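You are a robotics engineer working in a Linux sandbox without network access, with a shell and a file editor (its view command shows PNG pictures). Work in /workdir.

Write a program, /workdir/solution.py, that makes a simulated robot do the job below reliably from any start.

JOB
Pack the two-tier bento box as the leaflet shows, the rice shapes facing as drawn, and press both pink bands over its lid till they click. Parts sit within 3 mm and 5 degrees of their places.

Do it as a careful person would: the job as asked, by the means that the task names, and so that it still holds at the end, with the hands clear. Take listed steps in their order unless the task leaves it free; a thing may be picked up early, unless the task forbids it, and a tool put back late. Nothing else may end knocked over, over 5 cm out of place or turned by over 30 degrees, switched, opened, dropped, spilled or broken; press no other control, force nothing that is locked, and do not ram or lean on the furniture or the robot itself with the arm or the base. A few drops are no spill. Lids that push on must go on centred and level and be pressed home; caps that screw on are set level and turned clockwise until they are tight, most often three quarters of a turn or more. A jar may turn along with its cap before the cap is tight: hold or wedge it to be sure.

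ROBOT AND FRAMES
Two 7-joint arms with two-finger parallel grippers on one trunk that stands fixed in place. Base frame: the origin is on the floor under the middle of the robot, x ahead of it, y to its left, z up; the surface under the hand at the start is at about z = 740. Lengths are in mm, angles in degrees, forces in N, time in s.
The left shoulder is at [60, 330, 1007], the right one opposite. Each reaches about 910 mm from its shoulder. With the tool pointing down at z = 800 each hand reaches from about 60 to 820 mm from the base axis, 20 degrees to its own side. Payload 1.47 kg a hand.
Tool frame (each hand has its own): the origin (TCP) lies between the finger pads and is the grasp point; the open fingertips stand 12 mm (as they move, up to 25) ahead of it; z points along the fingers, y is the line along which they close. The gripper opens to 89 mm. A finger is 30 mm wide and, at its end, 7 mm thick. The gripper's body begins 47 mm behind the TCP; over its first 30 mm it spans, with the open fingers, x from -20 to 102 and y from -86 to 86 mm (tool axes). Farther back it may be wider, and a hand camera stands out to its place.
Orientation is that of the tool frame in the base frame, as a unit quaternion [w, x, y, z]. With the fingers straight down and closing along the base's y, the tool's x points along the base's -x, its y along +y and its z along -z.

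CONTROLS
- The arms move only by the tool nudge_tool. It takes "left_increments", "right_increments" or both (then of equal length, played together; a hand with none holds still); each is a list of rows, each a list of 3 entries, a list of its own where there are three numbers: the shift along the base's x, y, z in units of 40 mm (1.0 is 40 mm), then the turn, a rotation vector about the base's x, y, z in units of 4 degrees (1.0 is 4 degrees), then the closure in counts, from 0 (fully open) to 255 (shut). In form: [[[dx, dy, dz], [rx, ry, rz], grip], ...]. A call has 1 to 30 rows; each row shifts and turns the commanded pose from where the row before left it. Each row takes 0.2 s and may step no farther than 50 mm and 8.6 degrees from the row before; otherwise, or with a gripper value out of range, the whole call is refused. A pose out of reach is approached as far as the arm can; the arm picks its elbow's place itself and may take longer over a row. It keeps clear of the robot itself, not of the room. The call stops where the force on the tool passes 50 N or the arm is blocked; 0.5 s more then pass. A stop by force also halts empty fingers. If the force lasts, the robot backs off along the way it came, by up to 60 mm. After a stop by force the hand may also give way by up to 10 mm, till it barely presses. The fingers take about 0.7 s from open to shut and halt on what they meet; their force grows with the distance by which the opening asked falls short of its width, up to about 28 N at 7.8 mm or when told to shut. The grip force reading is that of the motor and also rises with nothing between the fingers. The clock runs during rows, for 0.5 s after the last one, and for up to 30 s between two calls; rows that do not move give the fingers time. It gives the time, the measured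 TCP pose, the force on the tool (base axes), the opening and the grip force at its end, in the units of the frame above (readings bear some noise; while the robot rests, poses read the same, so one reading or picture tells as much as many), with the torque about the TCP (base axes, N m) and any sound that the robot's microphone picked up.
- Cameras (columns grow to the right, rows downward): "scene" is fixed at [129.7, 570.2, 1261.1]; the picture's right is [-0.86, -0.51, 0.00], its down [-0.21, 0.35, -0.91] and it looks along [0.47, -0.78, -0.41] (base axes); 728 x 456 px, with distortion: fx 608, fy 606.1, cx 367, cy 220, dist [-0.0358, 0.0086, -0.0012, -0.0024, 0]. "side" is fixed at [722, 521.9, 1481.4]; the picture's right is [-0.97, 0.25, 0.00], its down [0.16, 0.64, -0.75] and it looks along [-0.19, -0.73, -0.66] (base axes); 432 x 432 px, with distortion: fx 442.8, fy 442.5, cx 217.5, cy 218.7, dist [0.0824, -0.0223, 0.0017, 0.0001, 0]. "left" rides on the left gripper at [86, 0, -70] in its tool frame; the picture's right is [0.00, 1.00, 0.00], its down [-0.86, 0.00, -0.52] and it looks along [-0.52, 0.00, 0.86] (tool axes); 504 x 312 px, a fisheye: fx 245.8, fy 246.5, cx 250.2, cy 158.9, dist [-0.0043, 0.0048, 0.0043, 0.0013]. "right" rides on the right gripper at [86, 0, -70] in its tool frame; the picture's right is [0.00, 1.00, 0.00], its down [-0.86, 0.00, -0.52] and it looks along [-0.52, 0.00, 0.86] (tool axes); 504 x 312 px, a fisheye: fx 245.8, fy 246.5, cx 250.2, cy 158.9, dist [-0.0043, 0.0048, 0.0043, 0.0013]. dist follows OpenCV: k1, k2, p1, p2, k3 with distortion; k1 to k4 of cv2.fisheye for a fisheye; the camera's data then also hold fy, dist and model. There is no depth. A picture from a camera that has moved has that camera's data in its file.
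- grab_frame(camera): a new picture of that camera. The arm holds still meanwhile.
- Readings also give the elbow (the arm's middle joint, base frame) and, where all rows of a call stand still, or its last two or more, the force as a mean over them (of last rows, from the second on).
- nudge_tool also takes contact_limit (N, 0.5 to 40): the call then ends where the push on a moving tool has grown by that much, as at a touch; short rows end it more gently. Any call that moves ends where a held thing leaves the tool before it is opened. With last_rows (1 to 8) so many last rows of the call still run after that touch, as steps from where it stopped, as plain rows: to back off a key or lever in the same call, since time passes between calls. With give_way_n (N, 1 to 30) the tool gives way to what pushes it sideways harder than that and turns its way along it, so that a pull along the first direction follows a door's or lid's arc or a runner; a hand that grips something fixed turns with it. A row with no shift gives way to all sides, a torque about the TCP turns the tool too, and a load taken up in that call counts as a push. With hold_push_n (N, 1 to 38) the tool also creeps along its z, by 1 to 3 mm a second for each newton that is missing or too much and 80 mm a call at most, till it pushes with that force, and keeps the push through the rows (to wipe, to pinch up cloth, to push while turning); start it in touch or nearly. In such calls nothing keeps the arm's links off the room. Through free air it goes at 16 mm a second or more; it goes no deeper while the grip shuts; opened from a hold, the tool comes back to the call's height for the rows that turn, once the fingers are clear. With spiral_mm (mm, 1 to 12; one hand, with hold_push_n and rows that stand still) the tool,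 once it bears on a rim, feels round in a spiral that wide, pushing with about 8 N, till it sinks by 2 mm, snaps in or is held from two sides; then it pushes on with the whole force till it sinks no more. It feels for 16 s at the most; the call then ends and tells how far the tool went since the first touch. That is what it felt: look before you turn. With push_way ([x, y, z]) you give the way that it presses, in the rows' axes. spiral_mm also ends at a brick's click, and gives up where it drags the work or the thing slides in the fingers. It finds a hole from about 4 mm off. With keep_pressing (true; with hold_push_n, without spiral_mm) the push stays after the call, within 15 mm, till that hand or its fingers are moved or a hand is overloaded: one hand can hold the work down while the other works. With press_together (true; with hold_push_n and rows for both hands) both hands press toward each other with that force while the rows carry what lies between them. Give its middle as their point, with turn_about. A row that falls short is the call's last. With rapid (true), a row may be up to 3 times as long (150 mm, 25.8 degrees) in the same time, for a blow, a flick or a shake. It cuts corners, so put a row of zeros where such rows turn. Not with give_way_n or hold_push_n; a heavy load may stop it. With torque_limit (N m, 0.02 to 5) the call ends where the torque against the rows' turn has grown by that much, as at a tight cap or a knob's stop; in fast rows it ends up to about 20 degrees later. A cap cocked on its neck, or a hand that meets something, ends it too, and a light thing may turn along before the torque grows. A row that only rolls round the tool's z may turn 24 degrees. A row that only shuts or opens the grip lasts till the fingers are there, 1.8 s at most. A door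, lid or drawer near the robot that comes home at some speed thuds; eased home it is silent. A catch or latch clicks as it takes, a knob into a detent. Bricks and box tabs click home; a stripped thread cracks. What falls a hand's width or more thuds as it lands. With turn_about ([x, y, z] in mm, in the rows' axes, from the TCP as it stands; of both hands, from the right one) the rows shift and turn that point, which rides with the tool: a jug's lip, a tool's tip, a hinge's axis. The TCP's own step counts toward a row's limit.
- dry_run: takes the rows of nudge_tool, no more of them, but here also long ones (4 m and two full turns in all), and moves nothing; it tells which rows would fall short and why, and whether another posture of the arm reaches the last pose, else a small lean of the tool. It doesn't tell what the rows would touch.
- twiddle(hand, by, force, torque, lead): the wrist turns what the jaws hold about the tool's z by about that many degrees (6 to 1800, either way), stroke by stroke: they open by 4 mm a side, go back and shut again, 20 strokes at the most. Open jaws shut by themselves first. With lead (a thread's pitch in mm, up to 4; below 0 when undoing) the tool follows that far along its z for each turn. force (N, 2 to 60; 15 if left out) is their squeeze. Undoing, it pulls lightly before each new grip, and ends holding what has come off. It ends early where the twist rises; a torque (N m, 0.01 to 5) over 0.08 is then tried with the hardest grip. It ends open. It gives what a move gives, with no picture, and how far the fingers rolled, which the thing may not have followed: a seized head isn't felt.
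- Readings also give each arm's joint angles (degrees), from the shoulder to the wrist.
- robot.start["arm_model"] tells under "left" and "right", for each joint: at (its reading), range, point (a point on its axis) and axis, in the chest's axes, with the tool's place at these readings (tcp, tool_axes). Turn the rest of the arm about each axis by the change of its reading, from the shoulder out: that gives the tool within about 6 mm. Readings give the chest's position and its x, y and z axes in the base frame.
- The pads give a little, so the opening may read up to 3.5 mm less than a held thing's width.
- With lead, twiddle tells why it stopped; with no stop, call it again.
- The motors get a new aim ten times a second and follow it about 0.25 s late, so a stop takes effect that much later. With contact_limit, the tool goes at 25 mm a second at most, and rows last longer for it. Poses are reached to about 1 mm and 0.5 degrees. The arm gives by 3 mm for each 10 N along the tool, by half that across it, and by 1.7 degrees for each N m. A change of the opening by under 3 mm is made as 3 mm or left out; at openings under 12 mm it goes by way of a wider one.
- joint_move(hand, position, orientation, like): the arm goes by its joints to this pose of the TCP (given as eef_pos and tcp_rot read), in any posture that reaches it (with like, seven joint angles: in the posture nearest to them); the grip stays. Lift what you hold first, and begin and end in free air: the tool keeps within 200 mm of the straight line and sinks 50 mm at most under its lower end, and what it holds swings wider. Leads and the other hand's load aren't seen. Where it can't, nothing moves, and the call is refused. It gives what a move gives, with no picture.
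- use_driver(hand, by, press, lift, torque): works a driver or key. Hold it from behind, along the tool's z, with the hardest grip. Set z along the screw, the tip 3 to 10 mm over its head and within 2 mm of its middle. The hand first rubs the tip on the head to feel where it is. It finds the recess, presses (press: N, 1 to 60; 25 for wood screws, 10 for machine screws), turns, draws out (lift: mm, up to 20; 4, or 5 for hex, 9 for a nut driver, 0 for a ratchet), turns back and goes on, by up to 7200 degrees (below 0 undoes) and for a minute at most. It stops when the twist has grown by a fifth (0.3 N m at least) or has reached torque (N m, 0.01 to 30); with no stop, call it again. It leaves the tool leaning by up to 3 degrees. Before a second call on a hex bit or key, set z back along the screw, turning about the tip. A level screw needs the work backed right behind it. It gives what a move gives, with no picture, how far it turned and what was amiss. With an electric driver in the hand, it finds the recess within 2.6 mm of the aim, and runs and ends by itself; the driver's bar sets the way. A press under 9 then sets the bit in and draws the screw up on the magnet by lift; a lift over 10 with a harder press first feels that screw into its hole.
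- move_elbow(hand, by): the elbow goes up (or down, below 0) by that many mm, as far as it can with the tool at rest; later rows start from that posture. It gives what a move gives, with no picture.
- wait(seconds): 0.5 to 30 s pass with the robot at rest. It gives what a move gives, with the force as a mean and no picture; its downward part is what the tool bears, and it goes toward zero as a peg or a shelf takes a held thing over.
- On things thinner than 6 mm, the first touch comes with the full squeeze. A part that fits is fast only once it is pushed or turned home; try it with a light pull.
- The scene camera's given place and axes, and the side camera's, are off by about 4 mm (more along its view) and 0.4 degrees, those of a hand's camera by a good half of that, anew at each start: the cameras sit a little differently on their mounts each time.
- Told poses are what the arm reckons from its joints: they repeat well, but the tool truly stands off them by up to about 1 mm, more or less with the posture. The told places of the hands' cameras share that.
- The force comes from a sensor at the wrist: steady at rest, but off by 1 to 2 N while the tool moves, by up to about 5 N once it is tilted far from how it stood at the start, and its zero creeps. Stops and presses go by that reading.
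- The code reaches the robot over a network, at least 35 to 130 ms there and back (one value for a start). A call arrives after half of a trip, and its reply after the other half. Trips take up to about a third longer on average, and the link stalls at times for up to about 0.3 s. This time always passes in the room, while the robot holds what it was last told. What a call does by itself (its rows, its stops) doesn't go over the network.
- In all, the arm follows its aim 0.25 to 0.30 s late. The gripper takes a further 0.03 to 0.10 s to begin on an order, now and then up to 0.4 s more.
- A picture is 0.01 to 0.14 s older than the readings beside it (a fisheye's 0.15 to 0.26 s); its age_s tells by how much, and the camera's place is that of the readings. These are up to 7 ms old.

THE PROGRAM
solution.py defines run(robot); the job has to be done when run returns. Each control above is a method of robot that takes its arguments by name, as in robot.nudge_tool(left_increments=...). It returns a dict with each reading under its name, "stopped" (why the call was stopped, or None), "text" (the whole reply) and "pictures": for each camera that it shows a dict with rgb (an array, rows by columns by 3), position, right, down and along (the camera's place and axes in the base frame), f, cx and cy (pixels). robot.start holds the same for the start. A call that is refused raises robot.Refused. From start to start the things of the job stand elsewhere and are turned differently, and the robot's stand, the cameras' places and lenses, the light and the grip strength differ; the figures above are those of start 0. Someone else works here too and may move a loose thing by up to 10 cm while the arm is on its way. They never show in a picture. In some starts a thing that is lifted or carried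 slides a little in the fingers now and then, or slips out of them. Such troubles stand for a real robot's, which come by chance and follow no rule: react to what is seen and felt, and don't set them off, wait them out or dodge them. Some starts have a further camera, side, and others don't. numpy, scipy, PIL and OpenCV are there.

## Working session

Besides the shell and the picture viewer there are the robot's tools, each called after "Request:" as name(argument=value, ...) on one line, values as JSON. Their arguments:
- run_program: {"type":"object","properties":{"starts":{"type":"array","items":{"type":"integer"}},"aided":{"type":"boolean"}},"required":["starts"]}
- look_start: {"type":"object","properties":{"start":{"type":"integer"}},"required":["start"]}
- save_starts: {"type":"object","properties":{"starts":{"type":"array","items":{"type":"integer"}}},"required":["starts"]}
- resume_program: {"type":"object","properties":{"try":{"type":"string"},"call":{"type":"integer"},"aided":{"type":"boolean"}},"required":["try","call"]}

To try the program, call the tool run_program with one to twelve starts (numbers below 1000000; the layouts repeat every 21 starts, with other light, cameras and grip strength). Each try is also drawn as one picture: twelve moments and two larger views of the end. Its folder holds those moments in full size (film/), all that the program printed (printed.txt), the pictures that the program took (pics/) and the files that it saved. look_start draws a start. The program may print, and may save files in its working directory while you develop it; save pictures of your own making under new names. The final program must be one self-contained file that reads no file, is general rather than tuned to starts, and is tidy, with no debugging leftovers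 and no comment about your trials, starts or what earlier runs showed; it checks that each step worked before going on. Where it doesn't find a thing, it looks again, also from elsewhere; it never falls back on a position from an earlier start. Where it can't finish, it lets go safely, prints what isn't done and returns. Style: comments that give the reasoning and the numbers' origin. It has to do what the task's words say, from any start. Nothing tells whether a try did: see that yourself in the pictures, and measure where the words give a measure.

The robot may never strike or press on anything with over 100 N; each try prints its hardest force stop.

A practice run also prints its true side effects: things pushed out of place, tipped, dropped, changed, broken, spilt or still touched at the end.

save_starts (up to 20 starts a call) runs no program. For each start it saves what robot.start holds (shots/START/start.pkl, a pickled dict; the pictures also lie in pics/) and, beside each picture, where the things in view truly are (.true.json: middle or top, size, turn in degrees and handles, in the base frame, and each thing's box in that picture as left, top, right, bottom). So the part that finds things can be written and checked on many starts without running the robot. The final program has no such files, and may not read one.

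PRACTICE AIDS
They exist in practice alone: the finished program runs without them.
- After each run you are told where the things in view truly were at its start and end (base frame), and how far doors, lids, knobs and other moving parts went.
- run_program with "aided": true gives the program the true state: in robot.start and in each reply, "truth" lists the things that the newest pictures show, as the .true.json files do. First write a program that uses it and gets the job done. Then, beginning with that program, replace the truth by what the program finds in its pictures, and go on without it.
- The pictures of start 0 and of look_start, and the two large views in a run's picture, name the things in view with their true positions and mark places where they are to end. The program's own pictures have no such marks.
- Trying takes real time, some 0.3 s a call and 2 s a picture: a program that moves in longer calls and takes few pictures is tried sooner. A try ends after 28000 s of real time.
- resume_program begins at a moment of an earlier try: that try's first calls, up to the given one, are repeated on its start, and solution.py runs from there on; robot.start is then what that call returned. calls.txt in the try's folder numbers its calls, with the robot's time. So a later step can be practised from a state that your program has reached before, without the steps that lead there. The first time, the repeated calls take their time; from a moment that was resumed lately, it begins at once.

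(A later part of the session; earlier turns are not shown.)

Request:
run_program(starts=[44,55,23,60,62,63,64,65], aided=true)

```text
start 44: the program ran to its end; ended at 1867 s after 1298 calls; force stops 0; side effects: none; picture: runs/053_start44/film.png
truly, at the start (base frame, mm): bento box middle [669.0, -218.0, 763.0], turned -88.0 degrees; upper bento tier middle [766.0, 22.0, 766.0], turned 104.0 degrees; bento lid middle [800.0, -225.0, 760.0], turned -92.0 degrees; green divider middle [621.0, 39.0, 764.0], turned -84.0 degrees; green divider middle [625.0, -1.0, 764.0], turned -84.0 degrees; green divider middle [629.0, -41.0, 764.0], turned -84.0 degrees; green divider middle [633.0, -80.0, 764.0], turned -84.0 degrees; heart onigiri middle [538.0, -438.0, 762.0], turned 136.0 degrees; heart onigiri middle [574.0, -527.0, 762.0], turned 35.0 degrees; triangle onigiri middle [826.0, -516.0, 762.0], turned 81.0 degrees; orange food cup middle [547.0, -114.0, 750.0], turned -12.0 degrees; omelette roll middle [610.0, -421.0, 762.0], turned -57.0 degrees; orange food cup middle [654.0, -524.0, 759.0], turned -17.0 degrees; omelette roll middle [691.0, -422.0, 762.0], turned -5.0 degrees; cherry tomato middle [405.0, -381.0, 752.0], turned 85.0 degrees; meatball middle [837.0, -342.0, 753.0], turned -27.0 degrees
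truly, at the end (base frame, mm): bento box middle [339.0, -39.0, 762.0], turned -90.0 degrees; upper bento tier middle [339.0, -39.0, 804.0], turned 91.0 degrees; bento lid middle [339.0, -40.0, 843.0], turned 91.0 degrees; green divider middle [339.0, -11.0, 805.0], turned -89.0 degrees; green divider middle [339.0, -12.0, 760.0], turned 90.0 degrees; green divider middle [339.0, -68.0, 760.0], turned 90.0 degrees; green divider middle [340.0, -68.0, 805.0], turned 91.0 degrees; heart onigiri middle [338.0, 16.0, 757.0], turned -90.0 degrees; heart onigiri middle [338.0, -98.0, 757.0], turned -90.0 degrees; triangle onigiri middle [338.0, -35.0, 757.0], turned 30.0 degrees; orange food cup middle [361.0, 19.0, 799.0], turned -159.0 degrees; omelette roll middle [360.0, -39.0, 802.0], turned -37.0 degrees; orange food cup middle [317.0, 17.0, 799.0], turned -121.0 degrees; omelette roll middle [317.0, -40.0, 802.0], turned -6.0 degrees; cherry tomato middle [316.0, 17.0, 805.0], turned -168.0 degrees; meatball middle [361.0, 17.0, 806.0], turned 63.0 degrees
Packed, and both bands clicked. No part measures over 1.7 mm or 0.3 degrees off.
end 1867s calls 1298 pics 193 real 1644

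start 55: the program ran to its end; ended at 1757 s after 1233 calls; force stops 0; side effects: none; picture: runs/053_start55/film.png
truly, at the start (base frame, mm): bento box middle [670.0, -125.0, 763.0], turned -90.0 degrees; upper bento tier middle [740.0, 123.0, 766.0], turned -52.0 degrees; bento lid middle [800.0, -125.0, 760.0], turned -92.0 degrees; green divider middle [530.0, 161.0, 764.0], turned -61.0 degrees; green divider middle [549.0, 126.0, 764.0], turned -61.0 degrees; green divider middle [568.0, 91.0, 764.0], turned -61.0 degrees; green divider middle [587.0, 56.0, 764.0], turned -61.0 degrees; heart onigiri middle [439.0, -198.0, 753.0], turned -86.0 degrees; heart onigiri middle [559.0, -343.0, 762.0], turned -176.0 degrees; triangle onigiri middle [644.0, -409.0, 762.0], turned 35.0 degrees; orange food cup middle [458.0, -389.0, 750.0], turned -73.0 degrees; omelette roll middle [435.0, -327.0, 753.0], turned -177.0 degrees; orange food cup middle [762.0, -405.0, 759.0], turned -14.0 degrees; omelette roll middle [644.0, -286.0, 762.0], turned -107.0 degrees; cherry tomato middle [871.0, -389.0, 752.0], turned -22.0 degrees; meatball middle [801.0, -227.0, 753.0], turned -173.0 degrees
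truly, at the end (base frame, mm): bento box middle [340.0, -31.0, 762.0], turned -91.0 degrees; upper bento tier middle [340.0, -31.0, 804.0], turned -91.0 degrees; bento lid middle [340.0, -31.0, 843.0], turned -92.0 degrees; green divider middle [339.0, -59.0, 805.0], turned 89.0 degrees; green divider middle [340.0, -4.0, 805.0], turned -91.0 degrees; green divider middle [340.0, -3.0, 760.0], turned -91.0 degrees; green divider middle [339.0, -59.0, 760.0], turned -91.0 degrees; heart onigiri middle [340.0, 25.0, 757.0], turned -91.0 degrees; heart onigiri middle [339.0, -90.0, 757.0], turned -91.0 degrees; triangle onigiri middle [344.0, -31.0, 757.0], turned -92.0 degrees; orange food cup middle [362.0, 24.0, 799.0], turned 164.0 degrees; omelette roll middle [361.0, -32.0, 802.0], turned -29.0 degrees; orange food cup middle [318.0, 25.0, 799.0], turned -134.0 degrees; omelette roll middle [317.0, -31.0, 802.0], turned -152.0 degrees; cherry tomato middle [319.0, 26.0, 805.0], turned 38.0 degrees; meatball middle [362.0, 23.0, 806.0], turned 23.0 degrees
Packed, and both bands clicked. No part measures over 2.3 mm or 0.7 degrees off.
end 1757s calls 1233 pics 185 real 1528

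start 23: the program ran to its end; ended at 1748 s after 1185 calls; force stops 0; side effects: none; picture: runs/053_start23/film.png
truly, at the start (base frame, mm): bento box middle [669.0, -218.0, 763.0], turned -88.0 degrees; upper bento tier middle [766.0, 22.0, 766.0], turned 104.0 degrees; bento lid middle [800.0, -225.0, 760.0], turned -92.0 degrees; green divider middle [621.0, 39.0, 764.0], turned -84.0 degrees; green divider middle [625.0, -1.0, 764.0], turned -84.0 degrees; green divider middle [629.0, -41.0, 764.0], turned -84.0 degrees; green divider middle [633.0, -80.0, 764.0], turned -84.0 degrees; heart onigiri middle [538.0, -438.0, 762.0], turned 136.0 degrees; heart onigiri middle [574.0, -527.0, 762.0], turned 35.0 degrees; triangle onigiri middle [826.0, -516.0, 762.0], turned 81.0 degrees; orange food cup middle [547.0, -114.0, 750.0], turned -12.0 degrees; omelette roll middle [610.0, -421.0, 762.0], turned -57.0 degrees; orange food cup middle [654.0, -524.0, 759.0], turned -17.0 degrees; omelette roll middle [691.0, -422.0, 762.0], turned -5.0 degrees; cherry tomato middle [405.0, -381.0, 752.0], turned 85.0 degrees; meatball middle [837.0, -342.0, 753.0], turned -27.0 degrees
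truly, at the end (base frame, mm): bento box middle [341.0, -37.0, 762.0], turned -91.0 degrees; upper bento tier middle [341.0, -37.0, 804.0], turned 89.0 degrees; bento lid middle [341.0, -37.0, 843.0], turned 89.0 degrees; green divider middle [341.0, -9.0, 805.0], turned 89.0 degrees; green divider middle [341.0, -8.0, 760.0], turned 89.0 degrees; green divider middle [341.0, -65.0, 760.0], turned 89.0 degrees; green divider middle [341.0, -65.0, 805.0], turned 89.0 degrees; heart onigiri middle [341.0, 21.0, 757.0], turned -91.0 degrees; heart onigiri middle [340.0, -94.0, 757.0], turned -90.0 degrees; triangle onigiri middle [339.0, -33.0, 757.0], turned 30.0 degrees; orange food cup middle [362.0, 19.0, 799.0], turned -161.0 degrees; omelette roll middle [362.0, -38.0, 802.0], turned -43.0 degrees; orange food cup middle [321.0, 21.0, 799.0], turned -123.0 degrees; omelette roll middle [319.0, -37.0, 802.0], turned 11.0 degrees; cherry tomato middle [320.0, 20.0, 805.0], turned 157.0 degrees; meatball middle [364.0, 18.0, 806.0], turned 78.0 degrees
Packed, and both bands clicked. No part measures over 1.0 mm or 0.7 degrees off.
end 1748s calls 1185 pics 167 real 1530

start 60: the program ran to its end; ended at 1316 s after 954 calls; force stops 0; side effects: none; picture: runs/053_start60/film.png
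truly, at the start (base frame, mm): bento box middle [670.0, -125.0, 763.0], turned -90.0 degrees; upper bento tier middle [739.0, 129.0, 766.0], turned -88.0 degrees; bento lid middle [795.0, -120.0, 760.0], turned -93.0 degrees; green divider middle [576.0, 122.0, 764.0], turned -71.0 degrees; green divider middle [589.0, 84.0, 764.0], turned -71.0 degrees; green divider middle [601.0, 46.0, 764.0], turned -71.0 degrees; green divider middle [614.0, 9.0, 764.0], turned -71.0 degrees; heart onigiri middle [808.0, -285.0, 762.0], turned -10.0 degrees; heart onigiri middle [412.0, -267.0, 753.0], turned -146.0 degrees; triangle onigiri middle [551.0, -349.0, 762.0], turned -85.0 degrees; orange food cup middle [724.0, -278.0, 759.0], turned -39.0 degrees; omelette roll middle [445.0, -184.0, 753.0], turned 148.0 degrees; orange food cup middle [803.0, -425.0, 759.0], turned 95.0 degrees; omelette roll middle [929.0, -379.0, 753.0], turned -167.0 degrees; cherry tomato middle [599.0, -452.0, 752.0], turned 45.0 degrees; meatball middle [672.0, -337.0, 761.0], turned 9.0 degrees
truly, at the end (base frame, mm): bento box middle [339.0, -34.0, 762.0], turned -91.0 degrees; upper bento tier middle [338.0, -34.0, 804.0], turned -91.0 degrees; bento lid middle [338.0, -34.0, 843.0], turned -91.0 degrees; green divider middle [338.0, -63.0, 805.0], turned -91.0 degrees; green divider middle [339.0, -63.0, 760.0], turned -91.0 degrees; green divider middle [340.0, -6.0, 760.0], turned -91.0 degrees; green divider middle [339.0, -6.0, 805.0], turned -91.0 degrees; heart onigiri middle [338.0, -92.0, 757.0], turned -91.0 degrees; heart onigiri middle [340.0, 23.0, 757.0], turned -91.0 degrees; triangle onigiri middle [337.0, -31.0, 757.0], turned 30.0 degrees; orange food cup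 middle [361.0, 24.0, 799.0], turned -178.0 degrees; omelette roll middle [360.0, -34.0, 802.0], turned 145.0 degrees; orange food cup middle [318.0, 25.0, 799.0], turned -25.0 degrees; cherry tomato middle [318.0, 23.0, 805.0], turned 44.0 degrees; meatball middle [361.0, 23.0, 805.0], turned -22.0 degrees; fish cake middle [317.0, -91.0, 799.0], turned 101.0 degrees
Packed, and both bands clicked. No part measures over 1.4 mm or 0.8 degrees off.
end 1316s calls 954 pics 131 real 1175

start 62: the program ran to its end; ended at 1747 s after 1194 calls; force stops 0; side effects: none; picture: runs/053_start62/film.png
truly, at the start (base frame, mm): bento box middle [670.0, -125.0, 763.0], turned -90.0 degrees; upper bento tier middle [748.0, 120.0, 766.0], turned -83.0 degrees; bento lid middle [791.0, -131.0, 760.0], turned -88.0 degrees; green divider middle [600.0, 187.0, 764.0], turned -96.0 degrees; green divider middle [596.0, 147.0, 764.0], turned -96.0 degrees; green divider middle [592.0, 108.0, 764.0], turned -96.0 degrees; green divider middle [587.0, 68.0, 764.0], turned -96.0 degrees; heart onigiri middle [531.0, -37.0, 753.0], turned 162.0 degrees; heart onigiri middle [623.0, -458.0, 757.0], turned -60.0 degrees; triangle onigiri middle [527.0, -211.0, 753.0], turned -177.0 degrees; orange food cup middle [446.0, -390.0, 750.0], turned 101.0 degrees; omelette roll middle [757.0, -419.0, 762.0], turned 109.0 degrees; orange food cup middle [823.0, -406.0, 759.0], turned 98.0 degrees; omelette roll middle [581.0, -296.0, 762.0], turned 121.0 degrees; cherry tomato middle [760.0, -307.0, 761.0], turned -20.0 degrees; meatball middle [462.0, -222.0, 752.0], turned 29.0 degrees
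truly, at the end (base frame, mm): bento box middle [340.0, -35.0, 762.0], turned -90.0 degrees; upper bento tier middle [339.0, -34.0, 804.0], turned -90.0 degrees; bento lid middle [339.0, -34.0, 843.0], turned -90.0 degrees; green divider middle [340.0, -63.0, 805.0], turned -91.0 degrees; green divider middle [340.0, -5.0, 805.0], turned -91.0 degrees; green divider middle [340.0, -63.0, 761.0], turned -90.0 degrees; green divider middle [340.0, -6.0, 760.0], turned -90.0 degrees; heart onigiri middle [340.0, 23.0, 757.0], turned -90.0 degrees; heart onigiri middle [339.0, -92.0, 757.0], turned -91.0 degrees; triangle onigiri middle [338.0, -39.0, 757.0], turned 150.0 degrees; orange food cup middle [362.0, 23.0, 799.0], turned 11.0 degrees; omelette roll middle [318.0, -34.0, 802.0], turned 123.0 degrees; orange food cup middle [318.0, 23.0, 799.0], turned -38.0 degrees; omelette roll middle [360.0, -35.0, 802.0], turned 91.0 degrees; cherry tomato middle [318.0, 23.0, 805.0], turned 100.0 degrees; meatball middle [361.0, 21.0, 805.0], turned 104.0 degrees
Packed, and both bands clicked. No part measures over 1.8 mm or 0.5 degrees off.
end 1747s calls 1194 pics 177 real 1504

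start 63: the program ran to its end; ended at 1793 s after 1264 calls; force stops 0; side effects: none; picture: runs/053_start63/film.png
truly, at the start (base frame, mm): bento box middle [670.0, -225.0, 763.0], turned -90.0 degrees; upper bento tier middle [762.0, 23.0, 766.0], turned 99.0 degrees; bento lid middle [794.0, -211.0, 760.0], turned -90.0 degrees; green divider middle [504.0, 0.0, 764.0], turned -82.0 degrees; green divider middle [509.0, -39.0, 764.0], turned -82.0 degrees; green divider middle [515.0, -79.0, 764.0], turned -82.0 degrees; green divider middle [520.0, -119.0, 764.0], turned -82.0 degrees; heart onigiri middle [647.0, -405.0, 762.0], turned 13.0 degrees; heart onigiri middle [379.0, -505.0, 753.0], turned -75.0 degrees; triangle onigiri middle [527.0, -314.0, 753.0], turned -70.0 degrees; orange food cup middle [371.0, -341.0, 750.0], turned 97.0 degrees; omelette roll middle [649.0, -483.0, 762.0], turned -76.0 degrees; orange food cup middle [752.0, -361.0, 759.0], turned -114.0 degrees; omelette roll middle [536.0, -462.0, 762.0], turned -120.0 degrees; cherry tomato middle [447.0, -453.0, 752.0], turned -81.0 degrees; meatball middle [743.0, -566.0, 752.0], turned -60.0 degrees
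truly, at the end (base frame, mm): bento box middle [339.0, -36.0, 762.0], turned -90.0 degrees; upper bento tier middle [339.0, -36.0, 804.0], turned 90.0 degrees; bento lid middle [339.0, -36.0, 843.0], turned 90.0 degrees; green divider middle [339.0, -8.0, 760.0], turned -89.0 degrees; green divider middle [339.0, -64.0, 760.0], turned -89.0 degrees; green divider middle [339.0, -7.0, 805.0], turned -90.0 degrees; green divider middle [339.0, -64.0, 805.0], turned -90.0 degrees; heart onigiri middle [339.0, -93.0, 757.0], turned -90.0 degrees; heart onigiri middle [337.0, 20.0, 757.0], turned -89.0 degrees; triangle onigiri middle [343.0, -35.0, 757.0], turned -90.0 degrees; orange food cup middle [359.0, 22.0, 799.0], turned 8.0 degrees; omelette roll middle [317.0, -36.0, 802.0], turned -78.0 degrees; orange food cup middle [316.0, 21.0, 799.0], turned 141.0 degrees; omelette roll middle [360.0, -36.0, 802.0], turned -57.0 degrees; cherry tomato middle [318.0, 21.0, 805.0], turned 41.0 degrees; meatball middle [360.0, 20.0, 805.0], turned -29.0 degrees
Packed, but perhaps not within 3 mm and 5 degrees: meatball.
end 1793s calls 1264 pics 181 real 1510

start 64: the program ran to its end; ended at 1431 s after 1001 calls; force stops 0; side effects: none; picture: runs/053_start64/film.png
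truly, at the start (base frame, mm): bento box middle [672.0, -107.0, 763.0], turned -90.0 degrees; upper bento tier middle [717.0, 97.0, 766.0], turned 75.0 degrees; bento lid middle [800.0, -125.0, 760.0], turned -92.0 degrees; green divider middle [564.0, 146.0, 764.0], turned -116.0 degrees; green divider middle [547.0, 110.0, 764.0], turned -116.0 degrees; green divider middle [529.0, 74.0, 764.0], turned -116.0 degrees; green divider middle [512.0, 38.0, 764.0], turned -116.0 degrees; heart onigiri middle [590.0, -464.0, 753.0], turned 21.0 degrees; heart onigiri middle [510.0, -378.0, 762.0], turned 105.0 degrees; triangle onigiri middle [444.0, -243.0, 753.0], turned 119.0 degrees; orange food cup middle [422.0, -427.0, 750.0], turned -60.0 degrees; omelette roll middle [842.0, -436.0, 758.0], turned 139.0 degrees; orange food cup middle [419.0, -340.0, 750.0], turned 128.0 degrees; omelette roll middle [616.0, -391.0, 762.0], turned 129.0 degrees; cherry tomato middle [658.0, -246.0, 752.0], turned 40.0 degrees; meatball middle [758.0, -228.0, 752.0], turned 136.0 degrees
truly, at the end (base frame, mm): bento box middle [322.0, -42.0, 762.0], turned 90.0 degrees; upper bento tier middle [322.0, -43.0, 804.0], turned 90.0 degrees; bento lid middle [322.0, -42.0, 843.0], turned 90.0 degrees; green divider middle [322.0, -71.0, 805.0], turned -90.0 degrees; green divider middle [322.0, -14.0, 805.0], turned -90.0 degrees; green divider middle [322.0, -71.0, 760.0], turned -90.0 degrees; green divider middle [321.0, -14.0, 760.0], turned -91.0 degrees; heart onigiri middle [321.0, -99.0, 757.0], turned -90.0 degrees; heart onigiri middle [321.0, 15.0, 757.0], turned -90.0 degrees; triangle onigiri middle [326.0, -42.0, 757.0], turned -90.0 degrees; orange food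 cup middle [301.0, 14.0, 799.0], turned -150.0 degrees; omelette roll middle [300.0, -43.0, 802.0], turned -116.0 degrees; orange food cup middle [344.0, 15.0, 799.0], turned 24.0 degrees; omelette roll middle [344.0, -43.0, 802.0], turned 172.0 degrees; cherry tomato middle [301.0, 15.0, 805.0], turned 24.0 degrees; meatball middle [345.0, 15.0, 805.0], turned -136.0 degrees
Packed, and both bands clicked. No part measures over 1.2 mm or 0.6 degrees off.
end 1431s calls 1001 pics 138 real 1307

start 65: the program ran to its end; ended at 4296 s after 3382 calls; force stops 0; side effects: none; picture: runs/053_start65/film.png
truly, at the start (base frame, mm): bento box middle [669.0, -218.0, 763.0], turned -88.0 degrees; upper bento tier middle [766.0, 21.0, 766.0], turned 104.0 degrees; bento lid middle [800.0, -225.0, 760.0], turned -92.0 degrees; green divider middle [621.0, 39.0, 764.0], turned -84.0 degrees; green divider middle [625.0, -1.0, 764.0], turned -84.0 degrees; green divider middle [629.0, -41.0, 764.0], turned -84.0 degrees; green divider middle [633.0, -81.0, 764.0], turned -84.0 degrees; heart onigiri middle [538.0, -438.0, 762.0], turned 136.0 degrees; heart onigiri middle [574.0, -527.0, 762.0], turned 35.0 degrees; triangle onigiri middle [826.0, -516.0, 762.0], turned 81.0 degrees; orange food cup middle [547.0, -114.0, 750.0], turned -12.0 degrees; omelette roll middle [609.0, -421.0, 762.0], turned -57.0 degrees; orange food cup middle [654.0, -525.0, 759.0], turned -17.0 degrees; omelette roll middle [690.0, -423.0, 762.0], turned -5.0 degrees; cherry tomato middle [405.0, -381.0, 752.0], turned 85.0 degrees; meatball middle [837.0, -343.0, 753.0], turned -27.0 degrees
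truly, at the end (base frame, mm): bento box middle [335.0, -33.0, 762.0], turned -86.0 degrees; upper bento tier middle [334.0, -25.0, 808.0], turned 95.0 degrees; bento lid middle [333.0, -26.0, 847.0], turned 95.0 degrees; green divider middle [332.0, 3.0, 810.0], turned -85.0 degrees; green divider middle [334.0, -5.0, 760.0], turned 94.0 degrees; green divider middle [337.0, -62.0, 760.0], turned 94.0 degrees; green divider middle [336.0, -53.0, 808.0], turned 95.0 degrees; heart onigiri middle [331.0, 24.0, 757.0], turned -86.0 degrees; heart onigiri middle [339.0, -91.0, 757.0], turned -86.0 degrees; triangle onigiri middle [333.0, -29.0, 757.0], turned 33.0 degrees; orange food cup middle [354.0, 27.0, 804.0], turned -157.0 degrees; omelette roll middle [355.0, -29.0, 805.0], turned -37.0 degrees; orange food cup middle [311.0, 24.0, 804.0], turned -119.0 degrees; omelette roll middle [311.0, -33.0, 805.0], turned 15.0 degrees; cherry tomato middle [308.0, 22.0, 810.0], turned 135.0 degrees; meatball middle [356.0, 26.0, 811.0], turned 83.0 degrees
Giving up: the lid is not in its place.
Not packed: lid, band, band.
end 4296s calls 3382 pics 526 real 3668
```

```bash
cd /workdir; python sm.py 053 900
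```

```text
## 23 1743s worst 1.7 meatball BAD [] own: fish0.8 pot0.6 band1. band0.4
   563:FEEL tier True; 585:left hand did not get there; 588:divider has slipped out; 680:FEEL divider True; 701:left hand did not get there; 704:divider has slipped out; 794:FEEL divider True; 1037:DRAG meatballx2; 1123:jaws missed tomato; 1213:right hand did not get therex2; 1663:band has slipped out
## 44 1862s worst 2.2 onigiri BAD [] own: fish0.7 pot1.1 band1.3 band0.8
   261:jaws missed heart; 628:right hand did not get there; 714:left hand did not get there; 717:tier has slipped out; 801:FEEL tier True; 1180:DRAG meatballx2; 1280:DRAG tomato; 1627:DRAG meatballx2
## 55 1753s worst 2.7 meatball BAD ['meatball 2.7 y0 t0'] own: fish1.3 pot1.5 band0. band2.3
   158:right hand did not get there; 161:divider has slipped out; 250:FEEL divider True; 312:heart has moved; 632:left hand did not get there; 635:divider has slipped out; 718:FEEL divider True; 991:DRAG meatball; 998:left hand did not get there (None); 1012:DRAG meatball; 1016:left hand did not get there (None); 1391:DRAG meatballx2; 1430:right hand did not get there (None); 1446:DRAG meatball; 1450:right hand did not get there (None); 1466:DRAG meatball
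## 60 1314s worst 1.7 cup BAD [] own: fish0.6 pot1.3 band0.2 band1.4
   1057:DRAG fish cake
## 62 1743s worst 2.1 meatball BAD [] own: fish1.2 pot0.9 band0.1 band1.8
   326:triangle has slipped out; 459:REVERSED triangle True [0.9240000247955322]; 550:REVERSED triangle True []; 606:REVERSED triangle False [2.058000087738037]; 1520:right hand did not get there; 1524:lid has slipped out; 1627:FEEL lid True
## 63 1787s worst 2.2 onigiri BAD [] own: fish0.6 pot0.6 band0.4 band1.4
   806:right hand did not get there; 933:DRAG meatballx4; 1448:DRAG pot; 1478:DRAG meatballx4
## 64 1425s worst 1.8 meatball BAD [] own: fish1. pot1. band0.4 band0.8
   1190:DRAG meatball
## 65 4288s worst 9.2 meatball BAD ['tier 8.2 y1 t2', 'cup 7.3 y0 t2', 'roll 5.5 y0 t2', 'cup 7.2 y0 t2', 'roll 6.5 y0 t2', 'tomato 8.4 y0 t0', 'meatball 9.2 y0 t0'] own: fish0.9 pot1.2
   362:right hand did not get there; 869:DRAG meatball; 981:DRAG tomatox5; 1746:DRAG roll; 1795:DRAG fish cake; 1884:FEEL lid Falsex5; 2188:lid is not in its place; 2212:FEEL lid Falsex5; 2468:lid is not in its place; 2494:FEEL lid Falsex5; 2696:lid is not in its place; 2720:FEEL lid Falsex5; 2920:lid is not in its place; 2943:FEEL lid Falsex5; 3163:lid is not in its place; 3189:FEEL lid Falsex5; 3392:lid is not in its place; 3416:FEEL lid Falsex5; 3625:lid is not in its place; 3654:FEEL lid Falsex5; 3852:lid is not in its place; 3878:FEEL lid Falsex5; 4068:lid is not in its place; 4095:FEEL lid Falsex5; 4279:lid is not in its place
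```

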